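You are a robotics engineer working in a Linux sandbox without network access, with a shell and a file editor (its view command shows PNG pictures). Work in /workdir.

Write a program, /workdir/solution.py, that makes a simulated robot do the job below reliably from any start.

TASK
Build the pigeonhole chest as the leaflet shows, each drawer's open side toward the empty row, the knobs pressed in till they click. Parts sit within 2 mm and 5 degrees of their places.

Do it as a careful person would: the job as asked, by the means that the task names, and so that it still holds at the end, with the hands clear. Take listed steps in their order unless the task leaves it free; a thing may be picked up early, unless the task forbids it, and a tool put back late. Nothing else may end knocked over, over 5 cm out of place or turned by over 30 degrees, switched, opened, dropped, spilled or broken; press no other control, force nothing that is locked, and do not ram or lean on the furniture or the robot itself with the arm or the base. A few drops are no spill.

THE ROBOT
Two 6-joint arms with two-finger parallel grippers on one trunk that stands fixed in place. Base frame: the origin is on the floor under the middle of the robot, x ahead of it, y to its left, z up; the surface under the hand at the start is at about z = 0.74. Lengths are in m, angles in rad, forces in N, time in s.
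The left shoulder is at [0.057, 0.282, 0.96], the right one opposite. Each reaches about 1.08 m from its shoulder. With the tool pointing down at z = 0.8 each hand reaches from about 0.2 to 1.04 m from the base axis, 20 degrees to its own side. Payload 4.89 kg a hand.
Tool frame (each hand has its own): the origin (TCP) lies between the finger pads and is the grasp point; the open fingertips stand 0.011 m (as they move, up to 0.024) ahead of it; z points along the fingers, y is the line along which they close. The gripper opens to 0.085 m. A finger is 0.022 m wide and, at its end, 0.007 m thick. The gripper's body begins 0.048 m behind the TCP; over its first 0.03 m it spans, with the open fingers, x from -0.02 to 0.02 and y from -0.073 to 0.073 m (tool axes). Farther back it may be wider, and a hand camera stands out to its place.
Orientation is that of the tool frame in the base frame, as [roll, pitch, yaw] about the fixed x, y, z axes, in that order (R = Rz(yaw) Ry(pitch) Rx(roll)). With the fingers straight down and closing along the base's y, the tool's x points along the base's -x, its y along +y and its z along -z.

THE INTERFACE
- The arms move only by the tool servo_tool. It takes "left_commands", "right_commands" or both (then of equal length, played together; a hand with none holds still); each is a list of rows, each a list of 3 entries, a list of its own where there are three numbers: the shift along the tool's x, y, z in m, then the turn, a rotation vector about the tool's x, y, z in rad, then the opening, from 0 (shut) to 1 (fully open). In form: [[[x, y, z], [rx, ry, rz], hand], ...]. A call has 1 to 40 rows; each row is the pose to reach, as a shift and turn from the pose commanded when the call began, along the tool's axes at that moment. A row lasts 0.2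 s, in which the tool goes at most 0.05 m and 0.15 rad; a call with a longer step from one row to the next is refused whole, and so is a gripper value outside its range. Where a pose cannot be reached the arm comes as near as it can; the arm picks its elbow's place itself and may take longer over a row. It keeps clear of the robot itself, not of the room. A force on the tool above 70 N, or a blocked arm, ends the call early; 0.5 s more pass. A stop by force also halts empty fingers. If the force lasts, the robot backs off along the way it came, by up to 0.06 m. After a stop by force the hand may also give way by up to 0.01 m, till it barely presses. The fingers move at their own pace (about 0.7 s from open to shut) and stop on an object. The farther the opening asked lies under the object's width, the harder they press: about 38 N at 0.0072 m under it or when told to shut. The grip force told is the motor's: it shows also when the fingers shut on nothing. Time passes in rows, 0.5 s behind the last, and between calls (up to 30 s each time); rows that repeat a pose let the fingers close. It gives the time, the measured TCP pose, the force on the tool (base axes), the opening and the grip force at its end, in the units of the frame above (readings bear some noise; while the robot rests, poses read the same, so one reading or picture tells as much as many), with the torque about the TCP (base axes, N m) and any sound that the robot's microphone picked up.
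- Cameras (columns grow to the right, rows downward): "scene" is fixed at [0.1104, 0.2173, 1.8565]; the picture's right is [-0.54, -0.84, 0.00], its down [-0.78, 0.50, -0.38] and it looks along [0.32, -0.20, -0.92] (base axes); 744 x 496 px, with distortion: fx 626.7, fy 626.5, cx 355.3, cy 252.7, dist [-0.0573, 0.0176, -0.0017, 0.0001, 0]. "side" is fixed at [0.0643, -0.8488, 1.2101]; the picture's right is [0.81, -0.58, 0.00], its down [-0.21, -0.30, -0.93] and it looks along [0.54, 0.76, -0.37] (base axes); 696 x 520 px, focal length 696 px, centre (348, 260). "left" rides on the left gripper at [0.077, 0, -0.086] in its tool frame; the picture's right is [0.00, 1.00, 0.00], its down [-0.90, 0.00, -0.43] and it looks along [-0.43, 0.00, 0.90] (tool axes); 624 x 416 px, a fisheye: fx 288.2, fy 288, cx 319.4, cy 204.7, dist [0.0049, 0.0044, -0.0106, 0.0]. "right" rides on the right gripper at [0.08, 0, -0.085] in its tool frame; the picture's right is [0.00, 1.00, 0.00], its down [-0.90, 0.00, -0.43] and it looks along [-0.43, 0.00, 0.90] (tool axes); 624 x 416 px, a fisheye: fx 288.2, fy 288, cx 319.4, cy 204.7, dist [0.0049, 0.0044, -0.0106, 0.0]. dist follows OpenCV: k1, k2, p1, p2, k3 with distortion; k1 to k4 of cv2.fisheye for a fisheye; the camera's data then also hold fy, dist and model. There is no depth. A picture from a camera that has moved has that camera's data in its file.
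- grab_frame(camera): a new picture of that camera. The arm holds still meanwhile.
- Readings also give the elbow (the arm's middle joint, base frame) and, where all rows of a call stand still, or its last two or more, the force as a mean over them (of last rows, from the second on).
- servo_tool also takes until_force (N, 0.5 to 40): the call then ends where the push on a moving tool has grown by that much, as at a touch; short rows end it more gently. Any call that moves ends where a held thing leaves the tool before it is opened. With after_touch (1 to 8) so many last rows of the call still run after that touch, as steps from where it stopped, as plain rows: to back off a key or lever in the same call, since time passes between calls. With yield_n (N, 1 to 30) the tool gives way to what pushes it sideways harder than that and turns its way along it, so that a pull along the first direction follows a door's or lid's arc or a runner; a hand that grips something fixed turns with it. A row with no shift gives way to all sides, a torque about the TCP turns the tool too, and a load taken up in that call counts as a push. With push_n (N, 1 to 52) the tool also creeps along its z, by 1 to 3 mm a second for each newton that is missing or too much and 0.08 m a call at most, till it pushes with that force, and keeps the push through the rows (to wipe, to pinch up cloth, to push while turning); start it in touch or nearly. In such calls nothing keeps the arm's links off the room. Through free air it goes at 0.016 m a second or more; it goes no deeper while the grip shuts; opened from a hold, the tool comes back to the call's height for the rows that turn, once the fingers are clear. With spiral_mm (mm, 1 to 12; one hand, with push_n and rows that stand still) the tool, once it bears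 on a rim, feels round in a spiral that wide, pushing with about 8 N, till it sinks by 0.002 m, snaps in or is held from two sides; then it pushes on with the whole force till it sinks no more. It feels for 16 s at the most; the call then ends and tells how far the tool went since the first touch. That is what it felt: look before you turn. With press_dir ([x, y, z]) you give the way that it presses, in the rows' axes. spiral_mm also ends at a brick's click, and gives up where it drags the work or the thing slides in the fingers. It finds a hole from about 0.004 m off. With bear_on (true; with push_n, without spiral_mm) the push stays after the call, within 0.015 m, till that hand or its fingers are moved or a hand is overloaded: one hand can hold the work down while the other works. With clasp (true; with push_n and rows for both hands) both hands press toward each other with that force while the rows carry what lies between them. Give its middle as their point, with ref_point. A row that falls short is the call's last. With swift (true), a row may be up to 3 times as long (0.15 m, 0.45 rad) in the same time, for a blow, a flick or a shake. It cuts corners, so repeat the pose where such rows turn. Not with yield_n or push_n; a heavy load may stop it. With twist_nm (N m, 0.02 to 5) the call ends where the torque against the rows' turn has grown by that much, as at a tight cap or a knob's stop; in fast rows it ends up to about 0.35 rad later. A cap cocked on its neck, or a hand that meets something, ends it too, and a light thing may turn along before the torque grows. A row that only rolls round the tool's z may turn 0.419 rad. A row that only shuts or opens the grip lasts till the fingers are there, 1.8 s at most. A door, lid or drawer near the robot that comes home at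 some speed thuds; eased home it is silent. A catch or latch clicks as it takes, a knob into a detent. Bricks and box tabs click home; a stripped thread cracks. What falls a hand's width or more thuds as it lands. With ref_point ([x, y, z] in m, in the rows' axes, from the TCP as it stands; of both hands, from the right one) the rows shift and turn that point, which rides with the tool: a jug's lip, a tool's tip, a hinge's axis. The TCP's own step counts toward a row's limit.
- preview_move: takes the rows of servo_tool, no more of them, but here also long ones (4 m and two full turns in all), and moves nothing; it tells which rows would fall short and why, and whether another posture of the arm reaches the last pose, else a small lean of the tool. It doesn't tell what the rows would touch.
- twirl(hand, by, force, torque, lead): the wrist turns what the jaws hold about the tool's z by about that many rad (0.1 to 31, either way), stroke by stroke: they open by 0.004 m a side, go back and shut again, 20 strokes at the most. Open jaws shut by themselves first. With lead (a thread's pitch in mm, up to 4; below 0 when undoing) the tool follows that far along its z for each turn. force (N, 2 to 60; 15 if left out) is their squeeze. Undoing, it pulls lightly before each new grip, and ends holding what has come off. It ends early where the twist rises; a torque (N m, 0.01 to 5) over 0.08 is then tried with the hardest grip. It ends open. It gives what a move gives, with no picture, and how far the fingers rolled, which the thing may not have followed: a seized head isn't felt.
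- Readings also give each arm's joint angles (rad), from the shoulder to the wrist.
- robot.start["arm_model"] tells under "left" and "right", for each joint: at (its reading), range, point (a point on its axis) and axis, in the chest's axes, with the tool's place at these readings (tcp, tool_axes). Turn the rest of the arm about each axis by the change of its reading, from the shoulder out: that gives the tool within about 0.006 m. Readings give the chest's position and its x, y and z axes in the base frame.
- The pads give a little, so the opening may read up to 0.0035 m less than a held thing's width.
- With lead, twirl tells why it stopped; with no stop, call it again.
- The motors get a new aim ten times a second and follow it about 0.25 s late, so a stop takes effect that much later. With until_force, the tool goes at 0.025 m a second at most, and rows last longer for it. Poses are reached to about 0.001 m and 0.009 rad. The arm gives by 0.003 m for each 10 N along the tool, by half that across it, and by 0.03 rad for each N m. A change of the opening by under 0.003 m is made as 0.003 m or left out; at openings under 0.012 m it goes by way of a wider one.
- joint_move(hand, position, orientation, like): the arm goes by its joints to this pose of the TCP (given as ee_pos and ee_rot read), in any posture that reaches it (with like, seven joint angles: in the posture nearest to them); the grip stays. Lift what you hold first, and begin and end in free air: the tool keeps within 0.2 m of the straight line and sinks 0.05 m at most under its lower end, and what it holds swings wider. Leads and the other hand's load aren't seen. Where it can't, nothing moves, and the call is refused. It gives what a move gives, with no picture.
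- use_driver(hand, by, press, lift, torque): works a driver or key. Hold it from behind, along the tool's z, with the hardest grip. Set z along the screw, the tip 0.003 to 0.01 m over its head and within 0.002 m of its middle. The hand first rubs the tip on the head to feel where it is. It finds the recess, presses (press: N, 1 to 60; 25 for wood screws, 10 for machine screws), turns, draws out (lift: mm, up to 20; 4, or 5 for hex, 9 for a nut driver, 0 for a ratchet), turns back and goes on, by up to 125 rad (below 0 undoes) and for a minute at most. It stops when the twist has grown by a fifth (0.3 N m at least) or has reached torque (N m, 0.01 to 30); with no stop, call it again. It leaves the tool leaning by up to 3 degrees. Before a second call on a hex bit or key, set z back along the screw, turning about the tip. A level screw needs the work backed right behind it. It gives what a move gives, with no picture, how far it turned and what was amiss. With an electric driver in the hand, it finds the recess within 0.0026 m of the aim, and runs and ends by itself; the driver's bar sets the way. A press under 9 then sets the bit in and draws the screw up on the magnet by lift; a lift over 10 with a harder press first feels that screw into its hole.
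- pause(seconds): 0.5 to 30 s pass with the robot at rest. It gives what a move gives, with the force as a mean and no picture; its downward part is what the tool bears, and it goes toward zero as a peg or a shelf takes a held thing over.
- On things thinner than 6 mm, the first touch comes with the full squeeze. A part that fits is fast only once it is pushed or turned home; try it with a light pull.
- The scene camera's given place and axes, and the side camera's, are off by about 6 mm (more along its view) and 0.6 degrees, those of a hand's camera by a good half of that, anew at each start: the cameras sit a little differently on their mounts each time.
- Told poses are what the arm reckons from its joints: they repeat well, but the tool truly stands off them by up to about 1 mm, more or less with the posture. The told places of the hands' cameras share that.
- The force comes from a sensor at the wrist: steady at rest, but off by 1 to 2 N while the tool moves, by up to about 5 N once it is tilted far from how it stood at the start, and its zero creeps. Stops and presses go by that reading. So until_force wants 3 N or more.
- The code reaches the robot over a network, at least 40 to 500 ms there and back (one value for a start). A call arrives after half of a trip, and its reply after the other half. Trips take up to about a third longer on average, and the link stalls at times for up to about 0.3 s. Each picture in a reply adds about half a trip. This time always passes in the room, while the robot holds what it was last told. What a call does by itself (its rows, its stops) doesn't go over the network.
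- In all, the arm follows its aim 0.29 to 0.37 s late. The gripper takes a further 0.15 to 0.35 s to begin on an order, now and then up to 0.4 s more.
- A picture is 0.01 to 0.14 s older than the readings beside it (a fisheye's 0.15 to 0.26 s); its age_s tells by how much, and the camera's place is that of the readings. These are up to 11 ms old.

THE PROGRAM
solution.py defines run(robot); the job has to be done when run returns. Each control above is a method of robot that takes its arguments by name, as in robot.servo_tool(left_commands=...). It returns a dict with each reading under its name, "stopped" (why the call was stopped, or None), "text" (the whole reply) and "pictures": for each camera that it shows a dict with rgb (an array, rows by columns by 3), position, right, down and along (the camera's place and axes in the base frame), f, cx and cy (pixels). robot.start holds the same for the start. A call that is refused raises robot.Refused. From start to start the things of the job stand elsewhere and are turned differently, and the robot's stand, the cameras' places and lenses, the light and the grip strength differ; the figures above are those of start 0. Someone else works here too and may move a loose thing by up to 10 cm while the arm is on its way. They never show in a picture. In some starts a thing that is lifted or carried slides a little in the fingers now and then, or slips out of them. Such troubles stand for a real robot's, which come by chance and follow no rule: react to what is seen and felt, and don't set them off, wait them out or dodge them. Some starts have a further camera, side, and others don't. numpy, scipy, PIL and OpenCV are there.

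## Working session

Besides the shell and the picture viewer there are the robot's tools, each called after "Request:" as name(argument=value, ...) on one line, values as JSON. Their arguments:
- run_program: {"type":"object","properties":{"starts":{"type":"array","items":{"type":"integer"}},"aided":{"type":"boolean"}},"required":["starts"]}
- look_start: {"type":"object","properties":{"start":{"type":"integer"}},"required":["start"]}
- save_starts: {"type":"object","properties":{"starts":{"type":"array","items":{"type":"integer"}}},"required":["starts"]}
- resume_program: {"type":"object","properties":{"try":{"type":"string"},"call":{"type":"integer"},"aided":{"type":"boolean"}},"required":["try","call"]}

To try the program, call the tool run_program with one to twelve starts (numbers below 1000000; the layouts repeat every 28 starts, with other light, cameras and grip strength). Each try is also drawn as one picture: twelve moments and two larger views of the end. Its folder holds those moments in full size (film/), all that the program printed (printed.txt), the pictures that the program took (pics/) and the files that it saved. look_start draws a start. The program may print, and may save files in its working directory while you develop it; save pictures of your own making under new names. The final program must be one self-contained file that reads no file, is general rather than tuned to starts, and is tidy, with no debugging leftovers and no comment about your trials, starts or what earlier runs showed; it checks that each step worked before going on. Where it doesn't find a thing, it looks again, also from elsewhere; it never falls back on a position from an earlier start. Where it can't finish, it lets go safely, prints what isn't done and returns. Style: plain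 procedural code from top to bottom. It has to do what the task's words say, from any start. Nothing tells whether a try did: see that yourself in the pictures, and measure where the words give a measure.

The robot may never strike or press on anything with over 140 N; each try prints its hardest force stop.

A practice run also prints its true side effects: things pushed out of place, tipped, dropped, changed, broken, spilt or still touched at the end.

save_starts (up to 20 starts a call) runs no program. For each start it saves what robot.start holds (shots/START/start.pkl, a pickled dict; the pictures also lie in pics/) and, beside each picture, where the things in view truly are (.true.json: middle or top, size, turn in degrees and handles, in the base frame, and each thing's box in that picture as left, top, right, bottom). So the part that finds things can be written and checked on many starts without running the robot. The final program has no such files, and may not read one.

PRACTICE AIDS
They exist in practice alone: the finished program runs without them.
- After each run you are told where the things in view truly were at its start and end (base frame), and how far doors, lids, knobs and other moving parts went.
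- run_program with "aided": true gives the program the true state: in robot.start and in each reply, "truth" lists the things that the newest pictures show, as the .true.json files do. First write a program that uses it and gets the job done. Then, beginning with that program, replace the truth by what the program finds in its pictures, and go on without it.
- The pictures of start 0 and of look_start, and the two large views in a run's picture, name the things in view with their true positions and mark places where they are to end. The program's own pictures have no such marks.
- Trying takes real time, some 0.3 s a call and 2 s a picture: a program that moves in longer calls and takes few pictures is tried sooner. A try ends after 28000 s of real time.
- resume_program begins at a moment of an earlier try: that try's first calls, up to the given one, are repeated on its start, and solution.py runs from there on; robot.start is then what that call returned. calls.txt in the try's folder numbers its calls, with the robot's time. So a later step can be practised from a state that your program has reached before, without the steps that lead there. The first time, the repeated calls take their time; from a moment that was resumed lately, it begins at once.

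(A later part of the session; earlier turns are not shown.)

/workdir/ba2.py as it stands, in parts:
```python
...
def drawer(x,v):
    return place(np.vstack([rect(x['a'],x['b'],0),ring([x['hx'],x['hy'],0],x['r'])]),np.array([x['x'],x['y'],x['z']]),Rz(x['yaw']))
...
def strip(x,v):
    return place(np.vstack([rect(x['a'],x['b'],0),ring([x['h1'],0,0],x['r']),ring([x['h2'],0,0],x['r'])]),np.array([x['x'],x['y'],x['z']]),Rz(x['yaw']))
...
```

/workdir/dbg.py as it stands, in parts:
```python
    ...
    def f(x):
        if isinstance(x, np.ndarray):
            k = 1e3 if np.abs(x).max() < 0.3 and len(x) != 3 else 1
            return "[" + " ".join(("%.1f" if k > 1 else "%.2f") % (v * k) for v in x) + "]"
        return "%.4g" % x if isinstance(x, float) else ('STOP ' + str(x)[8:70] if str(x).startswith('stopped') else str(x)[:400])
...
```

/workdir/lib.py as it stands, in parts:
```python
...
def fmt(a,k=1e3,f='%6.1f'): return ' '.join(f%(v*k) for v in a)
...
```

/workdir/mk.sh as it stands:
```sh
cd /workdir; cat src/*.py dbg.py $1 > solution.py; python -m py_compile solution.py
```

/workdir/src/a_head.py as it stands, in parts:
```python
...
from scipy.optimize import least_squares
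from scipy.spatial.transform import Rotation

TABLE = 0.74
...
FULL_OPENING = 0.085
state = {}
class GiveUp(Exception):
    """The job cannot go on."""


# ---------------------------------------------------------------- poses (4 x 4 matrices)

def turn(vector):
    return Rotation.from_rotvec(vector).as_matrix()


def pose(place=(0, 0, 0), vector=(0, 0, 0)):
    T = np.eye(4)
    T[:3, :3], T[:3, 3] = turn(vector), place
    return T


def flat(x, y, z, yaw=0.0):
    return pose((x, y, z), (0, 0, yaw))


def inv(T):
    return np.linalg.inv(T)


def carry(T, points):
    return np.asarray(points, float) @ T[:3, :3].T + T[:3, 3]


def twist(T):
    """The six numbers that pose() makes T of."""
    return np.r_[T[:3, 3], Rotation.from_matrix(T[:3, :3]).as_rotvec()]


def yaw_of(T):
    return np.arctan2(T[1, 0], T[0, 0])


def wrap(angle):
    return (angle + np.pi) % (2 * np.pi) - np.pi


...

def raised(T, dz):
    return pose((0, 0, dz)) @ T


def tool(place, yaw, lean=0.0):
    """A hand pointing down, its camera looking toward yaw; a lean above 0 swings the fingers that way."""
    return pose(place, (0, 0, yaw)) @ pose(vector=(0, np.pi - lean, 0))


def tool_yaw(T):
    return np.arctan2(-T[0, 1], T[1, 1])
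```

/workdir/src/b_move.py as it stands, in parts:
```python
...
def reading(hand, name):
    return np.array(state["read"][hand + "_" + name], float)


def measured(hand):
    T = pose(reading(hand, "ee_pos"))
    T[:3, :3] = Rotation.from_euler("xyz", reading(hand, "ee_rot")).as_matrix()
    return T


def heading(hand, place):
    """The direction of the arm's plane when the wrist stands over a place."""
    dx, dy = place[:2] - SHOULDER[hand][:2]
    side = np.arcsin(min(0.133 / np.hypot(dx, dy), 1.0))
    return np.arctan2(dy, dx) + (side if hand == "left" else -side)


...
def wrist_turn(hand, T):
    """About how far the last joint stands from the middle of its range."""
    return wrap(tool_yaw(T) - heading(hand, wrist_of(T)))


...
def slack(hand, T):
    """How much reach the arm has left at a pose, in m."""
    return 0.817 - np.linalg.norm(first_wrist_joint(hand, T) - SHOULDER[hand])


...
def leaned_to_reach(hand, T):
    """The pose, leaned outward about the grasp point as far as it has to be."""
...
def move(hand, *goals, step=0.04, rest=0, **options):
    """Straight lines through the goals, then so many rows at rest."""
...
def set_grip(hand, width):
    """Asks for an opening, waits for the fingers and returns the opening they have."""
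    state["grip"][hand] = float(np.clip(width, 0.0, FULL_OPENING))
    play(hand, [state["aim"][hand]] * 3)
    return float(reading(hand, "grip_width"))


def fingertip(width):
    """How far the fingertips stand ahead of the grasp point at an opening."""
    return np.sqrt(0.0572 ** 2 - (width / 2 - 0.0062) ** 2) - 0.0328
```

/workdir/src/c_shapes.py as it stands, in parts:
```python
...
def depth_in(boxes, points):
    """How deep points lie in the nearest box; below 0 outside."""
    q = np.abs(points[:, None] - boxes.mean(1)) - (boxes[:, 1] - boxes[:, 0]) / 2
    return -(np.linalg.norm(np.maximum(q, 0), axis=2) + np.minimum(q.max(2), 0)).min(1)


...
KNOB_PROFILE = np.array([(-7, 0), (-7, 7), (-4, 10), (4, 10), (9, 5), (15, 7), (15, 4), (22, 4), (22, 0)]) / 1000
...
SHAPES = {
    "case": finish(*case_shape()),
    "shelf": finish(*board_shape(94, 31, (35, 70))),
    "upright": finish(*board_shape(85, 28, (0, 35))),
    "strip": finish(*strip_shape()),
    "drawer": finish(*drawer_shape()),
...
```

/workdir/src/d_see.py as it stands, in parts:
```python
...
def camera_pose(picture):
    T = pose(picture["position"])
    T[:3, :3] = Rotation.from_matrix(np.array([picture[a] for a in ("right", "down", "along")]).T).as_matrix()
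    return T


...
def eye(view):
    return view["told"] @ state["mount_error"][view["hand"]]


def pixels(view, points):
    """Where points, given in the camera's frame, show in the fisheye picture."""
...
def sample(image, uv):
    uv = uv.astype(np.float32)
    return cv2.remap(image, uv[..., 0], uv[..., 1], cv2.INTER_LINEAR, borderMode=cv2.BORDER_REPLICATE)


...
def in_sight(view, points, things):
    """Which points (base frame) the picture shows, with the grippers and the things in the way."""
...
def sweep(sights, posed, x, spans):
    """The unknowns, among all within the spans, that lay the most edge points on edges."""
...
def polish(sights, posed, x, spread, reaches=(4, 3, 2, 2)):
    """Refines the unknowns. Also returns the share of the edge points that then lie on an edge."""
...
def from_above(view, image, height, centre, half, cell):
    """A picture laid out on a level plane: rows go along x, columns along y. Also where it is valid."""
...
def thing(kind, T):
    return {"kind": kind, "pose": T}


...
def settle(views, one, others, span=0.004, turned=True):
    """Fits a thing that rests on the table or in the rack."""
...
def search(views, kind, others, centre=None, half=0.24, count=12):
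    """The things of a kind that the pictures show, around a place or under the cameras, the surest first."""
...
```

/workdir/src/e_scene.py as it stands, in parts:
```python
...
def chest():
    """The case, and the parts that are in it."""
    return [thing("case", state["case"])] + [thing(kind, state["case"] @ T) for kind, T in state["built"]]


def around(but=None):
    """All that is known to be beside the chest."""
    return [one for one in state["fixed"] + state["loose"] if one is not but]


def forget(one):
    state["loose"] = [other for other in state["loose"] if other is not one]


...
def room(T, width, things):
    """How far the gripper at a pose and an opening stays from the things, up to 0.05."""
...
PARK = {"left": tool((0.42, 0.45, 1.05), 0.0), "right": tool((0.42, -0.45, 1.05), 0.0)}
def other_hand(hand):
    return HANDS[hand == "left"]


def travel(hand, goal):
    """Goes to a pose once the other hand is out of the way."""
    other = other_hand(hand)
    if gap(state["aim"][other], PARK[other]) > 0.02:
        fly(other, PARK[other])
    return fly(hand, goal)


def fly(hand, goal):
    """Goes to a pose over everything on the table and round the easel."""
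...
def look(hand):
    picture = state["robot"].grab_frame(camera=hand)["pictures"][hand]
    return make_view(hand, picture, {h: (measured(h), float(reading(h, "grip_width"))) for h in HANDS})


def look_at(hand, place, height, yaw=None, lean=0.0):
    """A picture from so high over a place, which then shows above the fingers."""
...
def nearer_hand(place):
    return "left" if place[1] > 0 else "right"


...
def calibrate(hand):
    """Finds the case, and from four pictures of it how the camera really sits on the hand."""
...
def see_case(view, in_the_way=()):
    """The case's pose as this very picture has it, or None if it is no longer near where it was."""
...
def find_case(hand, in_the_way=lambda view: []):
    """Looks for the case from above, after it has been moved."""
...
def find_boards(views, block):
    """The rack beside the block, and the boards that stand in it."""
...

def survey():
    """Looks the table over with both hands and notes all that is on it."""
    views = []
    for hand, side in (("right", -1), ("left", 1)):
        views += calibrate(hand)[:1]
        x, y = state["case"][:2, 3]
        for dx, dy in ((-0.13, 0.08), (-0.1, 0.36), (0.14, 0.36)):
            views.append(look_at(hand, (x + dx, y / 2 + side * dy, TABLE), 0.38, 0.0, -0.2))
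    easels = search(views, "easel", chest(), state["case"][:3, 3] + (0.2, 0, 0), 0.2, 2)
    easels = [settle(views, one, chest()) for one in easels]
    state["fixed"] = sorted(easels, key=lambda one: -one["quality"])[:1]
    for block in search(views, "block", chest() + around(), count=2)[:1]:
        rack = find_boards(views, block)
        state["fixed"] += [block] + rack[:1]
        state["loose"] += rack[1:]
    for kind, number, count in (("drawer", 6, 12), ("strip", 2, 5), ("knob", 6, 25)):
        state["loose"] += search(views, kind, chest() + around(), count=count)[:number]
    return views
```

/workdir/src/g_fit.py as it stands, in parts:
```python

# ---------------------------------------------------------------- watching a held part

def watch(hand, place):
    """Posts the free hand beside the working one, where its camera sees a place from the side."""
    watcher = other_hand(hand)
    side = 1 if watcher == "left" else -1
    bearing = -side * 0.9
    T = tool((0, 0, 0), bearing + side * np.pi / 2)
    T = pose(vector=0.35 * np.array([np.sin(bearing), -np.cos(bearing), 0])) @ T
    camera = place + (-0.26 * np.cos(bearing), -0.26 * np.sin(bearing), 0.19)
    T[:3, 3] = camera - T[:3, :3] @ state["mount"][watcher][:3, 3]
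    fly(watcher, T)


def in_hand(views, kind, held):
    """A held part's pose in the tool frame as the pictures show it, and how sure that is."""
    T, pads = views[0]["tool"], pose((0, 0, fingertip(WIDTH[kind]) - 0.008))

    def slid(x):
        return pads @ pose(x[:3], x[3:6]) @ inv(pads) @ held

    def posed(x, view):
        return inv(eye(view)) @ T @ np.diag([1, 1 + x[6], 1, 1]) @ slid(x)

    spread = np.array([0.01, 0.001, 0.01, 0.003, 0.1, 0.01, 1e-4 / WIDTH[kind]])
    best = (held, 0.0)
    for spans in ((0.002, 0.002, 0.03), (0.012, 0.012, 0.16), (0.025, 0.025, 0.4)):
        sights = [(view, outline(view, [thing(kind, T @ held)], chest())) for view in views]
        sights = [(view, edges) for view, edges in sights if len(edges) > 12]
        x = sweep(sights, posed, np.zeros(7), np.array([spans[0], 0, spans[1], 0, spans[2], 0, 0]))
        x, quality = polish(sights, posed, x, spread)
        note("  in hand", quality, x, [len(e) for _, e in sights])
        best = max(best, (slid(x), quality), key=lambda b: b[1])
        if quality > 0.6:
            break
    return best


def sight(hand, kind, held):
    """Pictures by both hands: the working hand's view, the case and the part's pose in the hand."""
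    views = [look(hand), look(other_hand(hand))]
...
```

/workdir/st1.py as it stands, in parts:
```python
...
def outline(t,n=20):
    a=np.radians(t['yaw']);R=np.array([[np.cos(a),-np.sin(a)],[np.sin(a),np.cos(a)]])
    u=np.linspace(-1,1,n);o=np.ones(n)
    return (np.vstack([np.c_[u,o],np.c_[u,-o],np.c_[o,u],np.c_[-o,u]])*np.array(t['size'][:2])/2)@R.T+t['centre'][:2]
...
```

View /workdir/v/a.png

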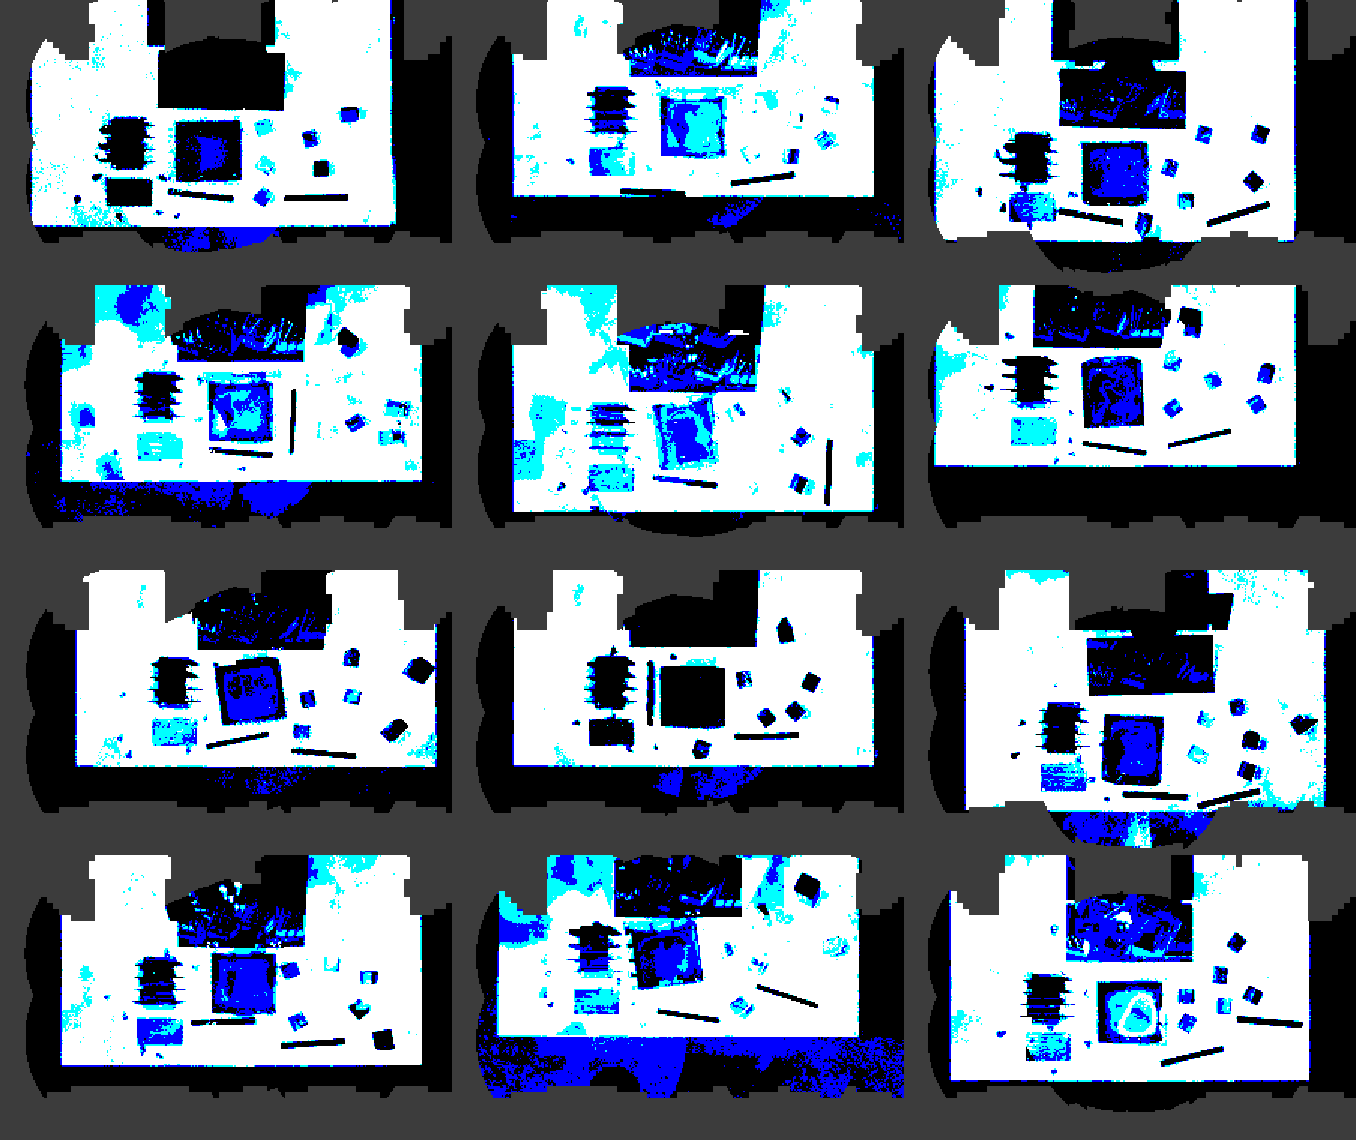

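```bash
cd /workdir && python - <<'E'
p='src/a_head.py'; s=open(p).read()
s=s.replace('''from scipy.spatial.transform import Rotation
''','''from scipy.spatial import ConvexHull
from scipy.spatial.transform import Rotation
''')
s=s.replace('''    """The job cannot go on."""
''','''    """The job cannot go on."""


class Mishap(Exception):
    """A step went wrong, and can be tried again after a new look."""
''')
s=s.replace('''def raised(T, dz):''','''def level_frame(T):
    return flat(*T[:3, 3], yaw_of(T))


def raised(T, dz):''')
open(p,'w').write(s)

p='src/e_scene.py'; s=open(p).read()
a=s.index('def survey():')
s=s[:a]+'''def find_table(views):
    """The edges of the table top, as half planes."""
    bare = False
    for view in views:
        red, seen, points = from_above(view, view["red"], TABLE, (0.6, 0.0), 0.75, 0.005)
        near = np.linalg.norm(points[..., :2] - eye(view)[:2, 3], axis=2) < 0.35
        bare = bare | (near & (seen > 0) & (np.abs(red - view["table_red"]) < 0.035))
    _, labels = cv2.connectedComponents(cv2.morphologyEx(bare.astype(np.uint8), cv2.MORPH_OPEN, np.ones((7, 7))))
    sizes = np.bincount(labels.ravel())[1:]
    return ConvexHull(points[np.isin(labels, 1 + np.nonzero(sizes > 0.2 * sizes.max())[0])][:, :2]).equations


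def inside_table(points):
    """How far points lie within the edges of the table."""
    return -(points[:, :2] @ state["table"][:, :2].T + state["table"][:, 2]).max(1)


def overview(hand, yaw=0.0):
    """Three pictures that cover a hand's half of the table."""
    (x, y), side = state["case"][:2, 3], 1 if hand == "left" else -1
    return [look_at(hand, (x + dx, y / 2 + side * dy, TABLE), 0.38, side * yaw, -0.2)
            for dx, dy in ((-0.13, 0.08), (-0.1, 0.36), (0.14, 0.36))]


NUMBER = {"shelf": 2, "upright": 2, "strip": 2, "drawer": 6, "knob": 6}


def of_kind(kind):
    return [one for one in state["loose"] if one["kind"] == kind]


def take_stock(views, kinds=("drawer", "strip", "knob")):
    """Strikes off the loose parts that are not where they were, and notes those that are missing."""
    for one in [one for kind in kinds for one in of_kind(kind)]:
        others = chest() + around(one)
        clear = [view for view in views if np.linalg.norm(eye(view)[:3, 3] - one["pose"][:3, 3]) < 0.45
                 and len(outline(view, [one], others)) > 0.7 * len(outline(view, [one], [], whole=True))]
        if clear and max(settle([view], one, others, turned=False)["quality"] for view in clear) < 0.45:
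            note("struck off", one["kind"], one["pose"][:3, 3])
            forget(one)
    for kind in kinds:
        missing = NUMBER[kind] - len(of_kind(kind)) - sum(built == kind for built, _ in state["built"])
        if missing > 0:
            found = search(views, kind, chest() + around(), count={"strip": 5, "knob": 25}.get(kind, 12))
            note("found", kind, missing, [(round(f["merit"], 2), *np.round(f["pose"][:2, 3], 3).tolist()) for f in found[:missing + 2]])
            state["loose"] += found[:missing]


def survey():
    """Looks the table over with both hands and notes all that is on it."""
    views = []
    for hand in HANDS[::-1]:
        views += calibrate(hand)[:1] + overview(hand)
    state["table"] = find_table(views)
    easels = search(views, "easel", chest(), state["case"][:3, 3] + (0.2, 0, 0), 0.2, 2)
    easels = [settle(views, one, chest()) for one in easels]
    state["fixed"] = sorted(easels, key=lambda one: -one["quality"])[:1]
    for block in search(views, "block", chest() + around(), count=2)[:1]:
        rack = find_boards(views, block)
        state["fixed"] += [block] + rack[:1]
        state["loose"] += rack[1:]
    take_stock(views)


def look_again(kind, place, turn_number):
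    """New pictures, from other sides each time: of a place, and of the whole table if no such part is known."""
    yaw = (0.0, 1.2, -1.2, 0.6, -0.6)[turn_number % 5]
    hand = nearer_hand(state["case"][:3, 3] if place is None else place)
    if see_case(look_at(hand, raised(state["case"], 0.076)[:3, 3], 0.3)) is None:
        find_case(hand)
    if place is not None:
        take_stock([look_at(hand, place, 0.28, heading(hand, place) + yaw + more) for more in (-0.7, 0.7)])
    if not of_kind(kind):
        take_stock(overview("left", yaw) + overview("right", yaw))


def openness(view, drawer):
    """How much the side of a drawer that faces the camera looks hollow: dark between two bright wall edges."""
    y = 0.0245 * np.sign((inv(drawer["pose"]) @ eye(view))[1, 3])

    def brightness(xs, zs):
        points = carry(drawer["pose"], [(x / 1000, y, z / 1000) for x in xs for z in zs])
        values = sample(view["logs"], pixels(view, carry(inv(eye(view)), points))[None])[0].mean(1)
        return values[in_sight(view, points, chest() + around(drawer))]

    walls, middle = brightness((-25, 25), range(34, 55, 2)), brightness(range(-20, 21, 4), range(44, 57, 2))
    if len(walls) < 8 or len(middle) < 30:
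        return None
    return np.median(walls) - np.median(middle) + brightness(range(-25, 26, 2), range(34, 57, 2)).std()


def face_drawer(drawer):
    """Looks at a drawer's sides and turns its pose so that the open one is toward its -y."""
    hand, scores = nearer_hand(drawer["pose"][:3, 3]), {}
    place = raised(drawer["pose"], 0.05)[:3, 3]
    ahead = heading(hand, place)
    for side in sorted((1, -1), key=lambda s: abs(wrap(yaw_of(drawer["pose"]) + s * np.pi / 2 - ahead))):
        facing = wrap(yaw_of(drawer["pose"]) + side * np.pi / 2 - ahead)
        outward = abs(facing) < 2.0
        view = look_at(hand, place, 0.16, ahead + facing + np.pi * (not outward), 0.5 if outward else -0.9)
        seen = settle([view], drawer, chest() + around(drawer), 0.006)
        if seen["quality"] < 0.45 or abs(wrap(yaw_of(seen["pose"]) - yaw_of(drawer["pose"]))) > 0.5:
            raise Mishap("the drawer is not as it was seen before")
        drawer["pose"] = seen["pose"]
        score = openness(view, drawer)
        note("openness", side, outward, seen["quality"], score)
        scores[side] = 0.45 if score is None else score
        if abs(scores[side] - 0.45) > 0.2:
            break
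    if sum(side * (score - 0.45) for side, score in scores.items()) < 0:
        drawer["pose"] = drawer["pose"] @ flat(0, 0, 0, np.pi)
    drawer["faced"] = True
'''
open(p,'w').write(s)

open('src/f_work.py','w').write('''

# ---------------------------------------------------------------- planning

BOARDS = ("shelf", "upright")
WIDTH = {"shelf": 0.006, "upright": 0.006, "strip": 0.018, "drawer": 0.055, "knob": 0.02}
LIFT = {"shelf": 0.085, "upright": 0.085, "strip": 0.03, "drawer": 0.085, "knob": 0.03}


def grip_at(tips, yaw, lean, width, play=0.012, cost=0.0):
    """A way to hold a part: the tool's pose in the part's level frame, and the openings shut and before."""
    return {"tool": tool(tips, yaw, lean) @ pose((0, 0, -fingertip(width))), "width": width,
            "opening": width + play, "cost": cost}


def fitting_grips(kind):
    """The grips with which a part can be put into the chest."""
    if kind == "knob":
        return [grip_at((0.0075, 0, -0.0003), np.pi, -0.87, 0.02)]
    if kind == "strip":
        return [grip_at((x, 0, 0.0018), yaw, 0, 0.018, cost=abs(x) * 12)
                for x in np.arange(-4, 5) * 0.023 for yaw in (0, np.pi)]
    height, yaws, play = (0.054, (-np.pi / 2, np.pi / 2), 0.012) if kind == "drawer" else (0.046, (0, np.pi), 0.016)
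    return [grip_at((0, 0, height), yaw, lean, WIDTH[kind], play, abs(lean) * 3)
            for lean in (0, 0.15, -0.15, 0.3, -0.3) for yaw in yaws]


def moving_grips(kind):
    """The grips with which a drawer or a knob can be taken out of a tight spot."""
    if kind == "drawer":
        return [grip_at((0, 0, 0.056), k * np.pi / 2, lean, 0.055 if k % 2 else 0.049, 0.008, abs(lean))
                for k in range(4) for lean in (0, 0.25, -0.25)]
    grips = []
    for yaw in np.arange(16) * np.pi / 8:
        ends = np.outer((-1, 1), KNOB_PROFILE[:, 1]) * abs(np.cos(yaw)) - KNOB_PROFILE[:, 0] * np.sin(yaw)
        middle = (ends.max() + ends.min()) / 2 * np.array([-np.sin(yaw), np.cos(yaw)])
        grips += [grip_at((*middle, 0.011 * abs(lean) - 0.0075), yaw, lean, np.ptp(ends), 0.009,
                          abs(lean) + 0.6 * abs(np.sin(2 * yaw)) + 0.3 * abs(np.sin(yaw))) for lean in (0, 0.3, -0.3)]
    return grips


def beside(one):
    """What a gripper has to keep clear of when it takes a part."""
    return chest() + around(one)


def ease(hand, T, grip, lift, things):
    """How well a hand can work at a pose: up to about 2, far below 0 if it cannot."""
    spare = min(slack(hand, T), slack(hand, raised(T, lift)))
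    turned = abs(wrist_turn(hand, T))
    if spare < 0.012 or turned > 2.85:
        return -9.0
    free = min(room(T, grip[width], things) for width in ("width", "opening"))
    if free < 0.002:
        return -9.0
    return min(free / 0.01, 1) + min(spare / 0.05, 1) - 0.05 * turned ** 2 + 0.3 * min(spare, 0.3)


def ways_to_take(one, grips, T=None):
    """The hands and grips that can take a part (or could, if it lay at T), each with its ease, the best first."""
    frame = level_frame(one["pose"] if T is None else T)
    ways = [(ease(hand, frame @ grip["tool"], grip, LIFT[one["kind"]], beside(one)) - grip["cost"], hand, grip)
            for hand in HANDS for grip in grips]
    return sorted([way for way in ways if way[0] > -5], key=lambda way: -way[0])


def choose(one, slots, T=None):
    """The best hand, grip and slot for bringing a part into the chest, with their ease, or None."""
    kind, plans = one["kind"], []
    for here, hand, grip in ways_to_take(one, fitting_grips(kind), T):
        for slot in slots:
            things = state["fixed"] + (chest() if kind == "knob" else [])
            there = ease(hand, raised(state["case"] @ slot @ grip["tool"], 0.004), grip, LIFT[kind], things)
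            plans += [(here + there, hand, grip, slot)] * int(there > -5)
    return max(plans, key=lambda plan: plan[0], default=None)


def distance_to(things, points):
    """How far each point on the table lies from the footprints of the things."""
    least = np.full(len(points), 1.0)
    for one in things:
        corners = carry(inv(level_frame(one["pose"])) @ one["pose"], SHAPES[one["kind"]]["boxes"].reshape(-1, 3))
        footprint = np.array([[np.r_[corners.min(0)[:2], -1], np.r_[corners.max(0)[:2], 1]]])
        least = np.minimum(least, -depth_in(footprint, carry(inv(level_frame(one["pose"])), points)))
    return least


def free_spots(one):
    """Places on the table with room round them, the roomy and near ones first."""
    points = np.array([(x, y, TABLE) for x in np.arange(0.3, 0.9, 0.03) for y in np.arange(-0.6, 0.61, 0.03)])
    free = np.minimum(distance_to(beside(one), points), inside_table(points) + 0.03)
    merit = np.minimum(free, 0.11) - 0.05 * np.linalg.norm(points - one["pose"][:3, 3], axis=1)
    return [points[k] for k in np.argsort(-merit) if free[k] > 0.065]


# ---------------------------------------------------------------- taking and moving parts

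def steer(hand, view, goal, **options):
    """Moves to a pose, allowing for how far the picture says the hand stands off its aim."""
    return move(hand, state["aim"][hand] @ inv(view["tool"]) @ goal, **options)


def check_hold(hand, width):
    if reading(hand, "grip_width") < width - 0.004:
        raise Mishap("the part slipped out of the fingers")


def hover(hand, one, grip):
    """Brings the fingers to 0.02 m over a grip, by a close look at the part."""
    state["grip"][hand] = grip["opening"]
    travel(hand, raised(level_frame(one["pose"]) @ grip["tool"], 0.05))
    view = look(hand)
    seen = settle([view], one, beside(one), 0.006, turned=False)
    note("hover", one["kind"], seen["quality"], twist(inv(one["pose"]) @ seen["pose"]))
    if seen["quality"] < 0.45:
        forget(one)
        raise Mishap("the part is not where it was")
    one["pose"] = seen["pose"]
    if steer(hand, view, raised(level_frame(one["pose"]) @ grip["tool"], 0.02), step=0.005, until_force=5):
        raise Mishap("something is in the way")


def grasp(hand, one, grip):
    """Takes a part and lifts it a little. Returns its pose in the tool frame."""
    hover(hand, one, grip)
    if move(hand, raised(state["aim"][hand], -0.02), step=0.003, until_force=4, rest=2):
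        note("blocked", reading(hand, "wrist_force"))
        raise Mishap("something is in the way")
    before = measured(hand)
    width = set_grip(hand, 0.0)
    note("closed", width, float(reading(hand, "gripper_force")), reading(hand, "wrist_force"))
    forget(one)
    if not min(grip["width"], WIDTH[one["kind"]]) - 0.004 < width < grip["width"] + 0.003:
        raise Mishap("the fingers did not close on the part")
    move(hand, raised(state["aim"][hand], 0.03), step=0.008)
    check_hold(hand, width)
    return inv(grip["tool"]) @ inv(level_frame(one["pose"])) @ one["pose"]


def let_go(hand, opening):
    set_grip(hand, opening)
    move(hand, raised(state["aim"][hand], 0.04), step=0.01)


def set_down(hand, T, opening):
    """Puts a held part on the table, the tool at about T."""
    width = reading(hand, "grip_width")
    travel(hand, raised(T, 0.025))
    check_hold(hand, min(width, 0.02))
    move(hand, raised(T, -0.006), step=0.002, until_force=3)
    let_go(hand, opening)


def relocate(one, slots):
    """Moves a drawer or a knob to a free spot, turned so that it can be fitted from there."""
    for _, hand, grip in ways_to_take(one, moving_grips(one["kind"]))[:4]:
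        for spot in free_spots(one)[:120:3]:
            options = []
            for yaw in np.arange(12) * np.pi / 6:
                T = flat(*spot[:2], one["pose"][2, 3], yaw)
                plan = ease(hand, T @ grip["tool"], grip, 0.03, beside(one)) > 1 and choose(one, slots, T)
                options += [(plan[0], T)] if plan and plan[0] > 3 else []
            if options:
                T = max(options, key=lambda option: option[0])[1]
                note("relocate", hand, twist(grip["tool"]), twist(T))
                held = grasp(hand, one, grip)
                set_down(hand, T @ grip["tool"], grip["opening"] + 0.006)
                take_stock([look_at(hand, spot, 0.2)], [one["kind"]])
                return True
    return False


def drag(strip, slots):
    """Slides a strip under the fingertips to where it can be gripped."""
    rim = SHAPES["strip"]["mark"][::5, :3]
    presses = [grip_at((0, 0, 0.01), yaw, 0, 0.05, 0) for yaw in (np.pi / 2, -np.pi / 2)]
    for _, hand, press in ways_to_take(strip, presses):
        for distance in (0.025, 0.04, 0.06, 0.085, 0.11, 0.14):
            options = []
            for a in np.arange(16) * np.pi / 8:
                way = [strip["pose"] @ pose(d * np.array([np.cos(a), np.sin(a), 0])) for d in np.linspace(0.01, distance, 6)]
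                points = np.vstack([carry(T, rim) for T in way])
                if (distance_to(beside(strip), points).min() > 0.003 and inside_table(points).min() > -0.01
                        and min(ease(hand, T @ press["tool"], press, 0.03, beside(strip)) for T in way) > -5):
                    plan = choose(strip, slots, way[-1])
                    options += [(plan[0], way[-1])] if plan and plan[0] > 3.6 - 10 * distance else []
            if options:
                goal = max(options, key=lambda option: option[0])[1]
                note("drag", hand, twist(inv(strip["pose"]) @ goal))
                hover(hand, strip, press)
                move(hand, raised(state["aim"][hand], -0.025), step=0.002, until_force=4)
                move(hand, goal @ inv(strip["pose"]) @ state["aim"][hand], step=0.004, push_n=6)
                note("dragged", reading(hand, "wrist_force"))
                move(hand, raised(state["aim"][hand], 0.04), step=0.01)
                forget(strip)
                take_stock([look_at(hand, goal[:3, 3], 0.22)], ["strip"])
                return True
    return False
''')

open('src/g_fit.py','w').write('''

# ---------------------------------------------------------------- watching a held part

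def watch(hand, place):
    """Posts the free hand beside the working one, where its camera sees a place from the side."""
    watcher = other_hand(hand)
    side = 1 if watcher == "left" else -1
    bearing = -side * 0.9
    T = tool((0, 0, 0), bearing + side * np.pi / 2)
    T = pose(vector=0.35 * np.array([np.sin(bearing), -np.cos(bearing), 0])) @ T
    camera = place + (-0.26 * np.cos(bearing), -0.26 * np.sin(bearing), 0.19)
    T[:3, 3] = camera - T[:3, :3] @ state["mount"][watcher][:3, 3]
    fly(watcher, T)


def in_hand(views, kind, held):
    """A held part's pose in the tool frame as the pictures show it, and how sure that is."""
    T, pads = views[0]["tool"], pose((0, 0, fingertip(WIDTH[kind]) - 0.008))

    def slid(x):
        return pads @ pose(x[:3], x[3:6]) @ inv(pads) @ held

    def posed(x, view):
        return inv(eye(view)) @ T @ np.diag([1, 1 + x[6], 1, 1]) @ slid(x)

    spread = np.array([0.01, 0.001, 0.01, 0.003, 0.1, 0.01, 1e-4 / WIDTH[kind]])
    if kind == "knob":
        spread[3:6] = (0.03, 0.2, 0.03)
    sights = [(view, outline(view, [thing(kind, T @ held)], chest())) for view in views]
    sights = [(view, edges) for view, edges in sights if len(edges) > 12]
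    best = (held, 0.0)
    for shift, swing in ((0.002, 0.03), (0.012, 0.16), (0.025, 0.4)) if sights else ():
        x = sweep(sights, posed, np.zeros(7), np.array([shift, 0, shift, 0, swing * (4 if kind == "knob" else 1), 0, 0]))
        x, quality = polish(sights, posed, x, spread)
        note("  in hand", quality, x, [len(e) for _, e in sights])
        if quality > best[1] + 0.03:
            best = (slid(x), quality)
        if quality > 0.55:
            break
    return best


def sight(hand, kind, held):
    """Pictures by both hands: the working hand's view, the case and the part's pose in the hand."""
    check_hold(hand, WIDTH[kind])
    views = [look(hand), look(other_hand(hand))]
    part = [thing(kind, views[0]["tool"] @ held)]
    from_side, case = see_case(views[1], part), see_case(views[0], part)
    if case is None:
        return views[0], None, held
    if from_side is not None:
        views[1]["told"] = case @ inv(from_side) @ views[1]["told"]
    return views[0], case, in_hand(views, kind, held)[0]


# ---------------------------------------------------------------- fitting parts into the chest

ENTRY = {"shelf": 0.07, "upright": 0.07, "strip": 0.009, "drawer": 0.07, "knob": 0.007}
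LET_GO = {"shelf": 0.0, "upright": 0.0, "strip": 0.0, "drawer": 0.018, "knob": 0.001}
HALF_LENGTH = {"shelf": 0.092, "upright": 0.083, "strip": 0.075, "drawer": 0.03, "knob": 0.0}


def offset(hand, goal, part, kind):
    """How a part stands off a goal, in level axes that turn with the hand: shift of its leading end, and turn."""
    axes = turn((0, 0, tool_yaw(state["aim"][hand])))
    lead = (0.022 if kind == "knob" else 0, 0, 0)
    return np.r_[(carry(part, lead) - carry(goal, lead)) @ axes, twist(part @ inv(goal))[3:] @ axes]


def bring(hand, kind, held, slot):
    travel(hand, state["case"] @ raised(slot, ENTRY[kind] + 0.02) @ inv(held))
    check_hold(hand, WIDTH[kind])
    watch(hand, carry(state["case"], raised(slot, ENTRY[kind])[:3, 3]))


def line_up(hand, kind, held, slot):
    """Brings a held part just over its slot. Returns its pose in the hand and its height over the slot."""
    above = raised(slot, ENTRY[kind] + 0.003)
    for attempt in range(7):
        view, case, held = sight(hand, kind, held)
        if case is None:
            find_case(hand, lambda view: [thing(kind, view["tool"] @ held)])
            bring(hand, kind, held, slot)
            continue
        off = offset(hand, case @ above, view["tool"] @ held, kind)
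        note("off", off)
        worst = max(abs(off[0]), abs(off[1]) + abs(off[5]) * HALF_LENGTH[kind], abs(off[2]) / 3)
        if worst < 0.0005 + 0.0002 * attempt and np.abs(off[3:5]).max() < (0.05 if kind == "knob" else 0.012):
            return held, ENTRY[kind] + 0.003 + off[2]
        steer(hand, view, case @ above @ inv(held), step=0.01, rest=2)
    raise Mishap("the part could not be lined up")


def jiggle(hand, kind, held, drop, size):
    """Lowers a held part slowly while its ends feel about for their way in."""
    T, poses = state["aim"][hand], []
    middle = flat(*(T @ held)[:3, 3], tool_yaw(T))
    for k in range(1, 39):
        a, b, c = size * min(k / 3, (38 - k) / 5, 1) * np.sin(2 * np.pi * k / np.array([8, 11, 13]))
        if kind in ("drawer", "knob"):
            x, y, yaw = a, b, c / 0.1 * (kind == "drawer")
        else:
            x, y, yaw = 0.7 * c, (a + b) / 2, (a - b) / 2 / HALF_LENGTH[kind]
        poses.append(middle @ flat(x, y, -drop * k / 38, yaw) @ inv(middle) @ T)
    return play(hand, poses + [poses[-1]] * 2)


def put_in(hand, kind, held, slot):
    bring(hand, kind, held, slot)
    for attempt in range(3):
        held, height = line_up(hand, kind, held, slot)
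        home = state["aim"][hand][2, 3] - height

        def left():
            return state["aim"][hand][2, 3] - home

        move(hand, raised(state["aim"][hand], ENTRY[kind] + 0.0005 - height), rest=2)
        note("before", reading(hand, "wrist_force"), reading(hand, "torque"))
        jiggle(hand, kind, held, 0.002 if kind == "knob" else 0.0035, 0.0012 + 0.0004 * attempt)
        note("jiggled", reading(hand, "wrist_force"), reading(hand, "torque"))
        stop = move(hand, raised(state["aim"][hand], -0.005), step=0.001, until_force=4, rest=2)
        note("entered", stop, left(), reading(hand, "wrist_force"), reading(hand, "torque"))
        view, case, now = sight(hand, kind, held)
        if case is not None:
            off = offset(hand, case @ slot, view["tool"] @ now, kind)
            note("OFF", kind, off, twist(inv(held) @ now))
            held = now
        if case is not None and off[2] < ENTRY[kind] - (0.002 if kind == "knob" else 0.005) and np.abs(off[3:5]).max() < (0.2 if kind == "knob" else 0.04):
            for push in range(5):
                stop = move(hand, raised(state["aim"][hand], LET_GO[kind] - left() - 0.003 * (kind != "drawer")), step=0.002, until_force=5)
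                note("down", kind, stop, left(), reading(hand, "wrist_force"), reading(hand, "torque"))
                if left() < LET_GO[kind] + 0.002 or kind == "knob":
                    let_go(hand, WIDTH[kind] + 0.008)
                    return
                jiggle(hand, kind, held, 0.001, 0.0012 + 0.0004 * push)
        move(hand, raised(state["aim"][hand], ENTRY[kind] + 0.015 - left()), step=0.004, rest=2)
    raise GiveUp("the part would not go in")


def press(hand, place, force):
    """Presses on a place in the case's frame with shut fingers. Returns how far above it they came to rest."""
    place = carry(state["case"], place)
    T = leaned_to_reach(hand, tool(place, heading(hand, place)) @ pose((0, 0, -fingertip(0))))
    state["grip"][hand] = 0.0
    fly(hand, raised(T, 0.025))
    stop = move(hand, raised(T, -0.003 - 0.0004 * force), step=0.002, until_force=force, rest=2)
    height = carry(measured(hand), (0, 0, fingertip(0)))[2] - place[2]
    note("pressed", stop, height * 1000, reading(hand, "wrist_force"))
    move(hand, raised(T, 0.025), step=0.01)
    return height


def make_room(kind, slots):
    """Moves one part of a kind to where it can be taken for fitting."""
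    return any((drag if kind == "strip" else relocate)(one, slots) for one in of_kind(kind) if kind not in BOARDS)


def fit_part(kind, slots):
    """Brings a part of a kind into one of its slots, which differ by their turn only."""
    for attempt in range(12):
        hand, place = None, None
        try:
            if not of_kind(kind):
                raise Mishap("no such part is in sight")
            either = slots + [slot @ flat(0, 0, 0, np.pi) for slot in slots if kind == "drawer"]
            plans = [(choose(one, slots if one.get("faced") else either), one) for one in of_kind(kind)]
            plans = [(plan, one) for plan, one in plans if plan]
            if not plans:
                if not make_room(kind, slots):
                    raise GiveUp("no way was found to take the " + kind)
                continue
            (score, hand, grip, slot), one = max(plans, key=lambda p: p[0][0] + 9 * p[1].get("faced", 0))
            place = one["pose"][:3, 3]
            if kind == "drawer" and not one.get("faced"):
                face_drawer(one)
                continue
            note("PLAN", kind, hand, score, twist(one["pose"]), twist(grip["tool"]))
            put_in(hand, kind, grasp(hand, one, grip), slot)
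            state["built"].append((kind, slot))
            if kind == "drawer":
                press(hand, slot[:3, 3] + (0, 0, 0.07), 6)
            if kind == "knob":
                press(hand, slot[:3, 3] + (0, 0, 0.007), 30)
            return
        except Mishap as mishap:
            note("MISHAP", mishap)
            for hand in HANDS:
                if state["grip"][hand] == 0:
                    set_grip(hand, float(reading(hand, "grip_width")) + 0.01)
            look_again(kind, place, attempt)
    raise GiveUp("the " + kind + " could not be fitted")


def half_turns(T):
    return [T, T @ flat(0, 0, 0, np.pi)]


def steps():
    """The leaflet's steps: each part with its slot in the case's frame. The row at -y stays empty."""
    cells = [(x, y) for y in (0.056, 0) for x in (-0.062, 0, 0.062)]
    order = [("shelf", half_turns(flat(0, y, 0.006))) for y in (0.028, -0.028)]
    order += [("upright", half_turns(flat(x, 0, 0.006, np.pi / 2))) for x in (0.031, -0.031)]
    order += [("strip", half_turns(flat(0, y, 0.076))) for y in (0.09, -0.09)]
    order += [("drawer", [flat(x, y, 0.006)]) for x, y in cells]
    order += [("knob", [flat(x, y, 0.091, k * np.pi / 4) @ pose(vector=(0, np.pi / 2, 0)) for k in range(8)])
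              for x, y in sorted(cells, key=lambda cell: -carry(state["case"], (*cell, 0))[0])]
    return order


def run(robot):
    state.update(robot=robot, read=robot.start, built=[], fixed=[], loose=[])
    state["aim"] = {hand: measured(hand) for hand in HANDS}
    state["grip"] = {hand: FULL_OPENING for hand in HANDS}
    state["mount"] = {hand: inv(measured(hand)) @ camera_pose(robot.start["pictures"][hand]) for hand in HANDS}
    state["mount_error"] = {hand: np.eye(4) for hand in HANDS}
    survey()
    if np.sin(yaw_of(state["case"])) > 0:
        state["case"] = state["case"] @ flat(0, 0, 0, np.pi)
    for kind, slots in steps():
        fit_part(kind, slots)
    for hand in HANDS:
        fly(hand, PARK[hand])
''')
E
cat > t13.py <<'E'
from lib import *
from st1 import things
import time
def note(*a): print('   ',*[fmt(x) if isinstance(x,np.ndarray) else x for x in a])
class Planned(Exception): pass
def hover(*a): raise Planned()
def setup(s):
    T=things(s); mk=lambda name,kind:[thing(kind,flat(*t['centre'][:2],t['foot_top_z'][0]+(0.01 if kind=='knob' else 0),np.radians(t['yaw']))) for t in T if name in t['name']]
    state['case']=mk('case','case')[0]['pose']
    if np.sin(yaw_of(state["case"])) > 0: state["case"] = state["case"] @ flat(0, 0, 0, np.pi)
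    sh=mk('shelf','shelf'); x0,y0=min(o['pose'][:2,3].tolist() for o in sh)
    state['fixed']=[thing('easel',flat(x0+0.18,y0-0.27,TABLE)),thing('block',flat(x0-0.1,y0,TABLE,-np.pi/2)),thing('rack',flat(x0+0.06,y0,TABLE,-np.pi/2))]
    state['loose']=sh+mk('upright','upright')+mk('strip','strip')+mk('drawer','drawer')+mk('knob','knob'); state['built']=[]
    state['table']=np.array([[-1,0,x0-0.213],[0,1,-(y0+0.33)],[0,-1,y0-0.87]])
if __name__=='__main__':
  for s in map(int,sys.argv[1:]):
    setup(s); t=time.time(); out=[]
    for kind,slots in steps()[:15]:
        plans=[(choose(o,slots),o) for o in of_kind(kind)]; plans=[p for p in plans if p[0]]
        if plans:
            p,o=max(plans,key=lambda p:p[0][0]); out.append('%s%s%.1f'%(kind[0],p[1][0].upper(),p[0]))
        else:
            o=of_kind(kind)[0]; t1=time.time()
            try: make_room(kind,slots); out.append(kind[0]+'-FAIL')
            except Planned: out.append(kind[0]+'-move(%.0fs)'%(time.time()-t1))
        forget(o); state['built'].append((kind,slots[0]))
    print(s,' '.join(out),'%.0fs'%(time.time()-t),flush=True)
E
(python t13.py 0 1 2 3 4 5 6 7 8 9 10 11 12 13 > v/p1.txt 2>&1 &  python t13.py 14 15 16 17 18 19 20 21 22 23 24 25 26 27 > v/p2.txt 2>&1; wait); grep -hv "^   " v/p1.txt v/p2.txt; grep -h drag v/p1.txt v/p2.txt | cut -c1-40
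```

```text
Traceback (most recent call last):
  File "/workdir/t13.py", line 24, in <module>
  File "all", line 1318, in make_room
  File "all", line 1318, in <genexpr>
  File "all", line 1154, in drag
  File "all", line 1074, in hover
KeyError: 'grip'
14 sR4.0 sR4.0 uR4.1 uR4.1 sR4.0 sL2.8 dR4.1 dR4.1 dR4.1 dR3.9 dR3.8 dR3.8 kL3.5 kR3.3 kL3.2 4s
Traceback (most recent call last):
  File "/workdir/t13.py", line 24, in <module>
  File "all", line 1318, in make_room
  File "all", line 1318, in <genexpr>
  File "all", line 1130, in relocate
  File "all", line 1089, in grasp
  File "all", line 1074, in hover
KeyError: 'grip'
  File "all", line 1154, in drag
```

```bash
cd /workdir && sed -i 's/^def setup(s):/import lib; lib.hover=hover; lib.note=note\ndef setup(s):/' t13.py && (python t13.py 0 1 2 3 4 5 6 7 8 9 10 11 12 13 > v/p1.txt 2>&1 &  python t13.py 14 15 16 17 18 19 20 21 22 23 24 25 26 27 > v/p2.txt 2>&1; wait); grep -hv "^   " v/p1.txt v/p2.txt; grep -h drag v/p1.txt v/p2.txt | cut -c1-30 | paste - - - -
```

```text
0 sL4.0 sL4.0 uL4.0 uL4.0 sL3.5 s-move(4s) dL4.1 dR4.1 dR4.0 dR4.0 dL3.8 dR3.8 kL3.4 kL3.2 kR3.5 8s
1 sL3.9 sL3.9 uL4.0 uL4.0 sR4.0 sL3.7 dR4.1 dR4.1 dR4.0 dR4.0 dR3.9 dR2.9 kL3.4 kL3.3 k-FAIL 3s
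2 sL4.0 sL4.0 uL4.0 uL4.1 sR4.0 sR3.0 dR4.1 dR4.1 dR4.1 dL4.1 dR4.0 dR4.0 kL3.6 kL3.2 k-move(1s) 5s
3 sL3.9 sL3.9 uL4.0 uL4.0 sR2.2 s-move(7s) dR4.0 dR4.0 dR4.0 dR3.9 dR3.8 dR2.8 kL3.5 k-move(1s) k-move(1s) 12s
4 sR4.1 sR4.0 uL4.0 uL4.0 sR3.9 s-move(3s) dL4.0 dR4.0 dR4.0 dR4.0 dR4.0 dR4.0 kL3.6 k-move(2s) k-move(2s) 10s
5 sL4.0 sL4.0 uL4.0 uL4.0 sR4.0 sL3.5 dL4.1 dR4.1 dR4.1 dL4.1 dL4.1 dR4.1 kR3.5 k-move(2s) k-move(1s) 6s
6 sR4.0 sL4.0 uL4.0 uL4.0 sL4.0 sR3.8 dR4.1 dR4.1 dR4.1 dR4.1 dR4.1 dR3.9 kL3.6 k-move(1s) k-move(1s) 5s
7 sL4.0 sL4.0 uL3.9 uL3.9 sL4.0 sL3.5 dR4.0 dL3.9 dR3.9 dR3.3 dR3.8 d-move(0s) kL3.3 kR3.3 k-move(1s) 4s
8 sL4.0 sL4.0 uL4.1 uL4.1 sR4.0 sR3.2 dL4.1 dL4.1 dR4.1 dL4.0 dR4.0 dR3.9 kL3.6 kL3.2 kL3.2 3s
9 sL4.0 sL4.0 uL4.0 uL4.0 sR3.9 sL3.0 dR4.1 dR4.1 dR4.0 dR4.0 dR4.0 dL3.7 kL3.5 kL3.4 k-move(1s) 4s
10 sL4.0 sL4.0 uL4.0 uL4.0 sR3.8 sR3.5 dL4.0 dR4.0 dR4.0 dR4.0 dR3.9 dR3.8 k-move(1s) k-move(1s) k-move(1s) 5s
11 sL3.9 sL3.9 uL4.0 uL4.0 sR4.0 sR4.0 dR4.1 dR4.1 dR4.1 dR4.0 dR3.9 dR3.7 kR3.3 kL3.0 kL2.7 3s
12 sL3.9 sL3.9 uL4.0 uL4.0 sR3.9 sL2.8 dR4.1 dR4.1 dR4.0 dL4.0 dR3.8 dR3.8 kL3.5 kL3.1 k-move(1s) 4s
13 sL3.9 sL3.9 uL4.0 uL4.0 sL3.1 s-move(5s) dR4.0 dR3.9 dR3.9 dR3.9 dR3.9 dR3.8 k-move(0s) k-move(1s) k-move(1s) 10s
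14 sR4.0 sR4.0 uR4.1 uR4.1 sR4.0 sL2.8 dR4.1 dR4.1 dR4.1 dR3.9 dR3.8 dR3.8 kL3.5 kR3.3 kL3.2 4s
15 sR4.0 sR4.0 uR4.1 uL4.0 sL3.4 sR3.3 dR4.1 dR4.0 dL4.0 dL3.9 dR3.9 dR3.9 kR3.3 k-move(2s) k-move(1s) 7s
16 sL3.9 sL4.0 uL4.0 uL4.0 sR4.0 s-move(4s) dL4.1 dR4.1 dR4.0 dR3.9 dR3.9 dR3.8 kL3.6 k-move(1s) k-move(2s) 9s
17 sL4.0 sL4.1 uL4.0 uL4.0 sR4.1 sL4.1 dR4.0 dL4.0 dR4.1 dL4.0 dR3.9 dR3.9 kL3.6 kR3.4 kL3.1 3s
18 sR4.1 sR4.1 uR4.0 uL4.0 sL4.1 sR3.3 dR4.1 dR4.1 dR4.1 dR4.0 dR4.0 dR3.9 kR2.9 k-move(2s) k-FAIL 5s
19 sL4.0 sL4.0 uL4.0 uL4.0 sL3.7 sL3.2 dR4.1 dR4.1 dR3.9 dL3.9 dR3.7 dR2.5 k-move(1s) k-move(1s) k-move(1s) 6s
20 sL4.0 sL4.0 uL4.0 uL4.0 sR4.0 sR2.9 dR4.1 dR4.0 dR3.9 dR3.8 dR3.8 dR3.6 kL3.4 k-move(1s) k-move(1s) 5s
21 sL3.9 sL3.9 uL3.9 uL3.9 sL3.7 sR4.0 dL3.9 dR3.6 dR3.7 dR3.7 dR3.8 dR3.2 kL3.4 kL3.4 k-FAIL 3s
22 sR4.0 sL4.0 uL4.0 uL4.0 sR4.0 sL3.9 dR4.1 dR4.1 dR4.0 dR4.0 dR3.9 dR3.8 kL3.2 k-move(0s) k-move(1s) 5s
23 sR4.0 sL4.0 uL4.0 uL4.0 sL4.0 s-move(6s) dR4.1 dR4.1 dR4.1 dR4.0 dR4.0 dR3.8 kR3.5 k-move(1s) k-FAIL 11s
24 sR4.0 sL3.9 uL3.7 uL4.0 sR4.0 sR4.0 dR4.0 dR4.1 dR4.0 dR3.8 dR3.8 d-move(0s) kL3.5 kR3.5 k-move(1s) 4s
25 sL4.0 sL4.0 uL4.0 uL4.0 sL3.3 sL3.0 dR4.1 dR4.1 dR4.1 dR4.0 dR3.8 dL3.8 kR3.4 k-move(1s) k-move(1s) 5s
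26 sL4.0 sL4.0 uL4.0 uL4.0 sL4.0 sL3.0 dR4.1 dR4.0 dR4.0 dR3.9 dL3.9 dR3.8 kL3.5 kL3.6 kL3.5 3s
27 sL4.0 sL4.0 uL4.0 uL4.0 sR4.0 sR4.0 dR4.0 dR4.0 dR4.0 dL3.9 dR3.9 dR3.8 k-move(1s) k-move(1s) k-move(1s) 7s
    drag left    0.0  -25.0   	    drag right   78.5  -32.5  	    drag left    9.6  -23.1   	    drag left  -15.3   37.0   
    drag left    0.0   25.0   	    drag left   -0.0  -40.0   		
```

```bash
cd /workdir && sh mk.sh
```

```text
(no output)
```

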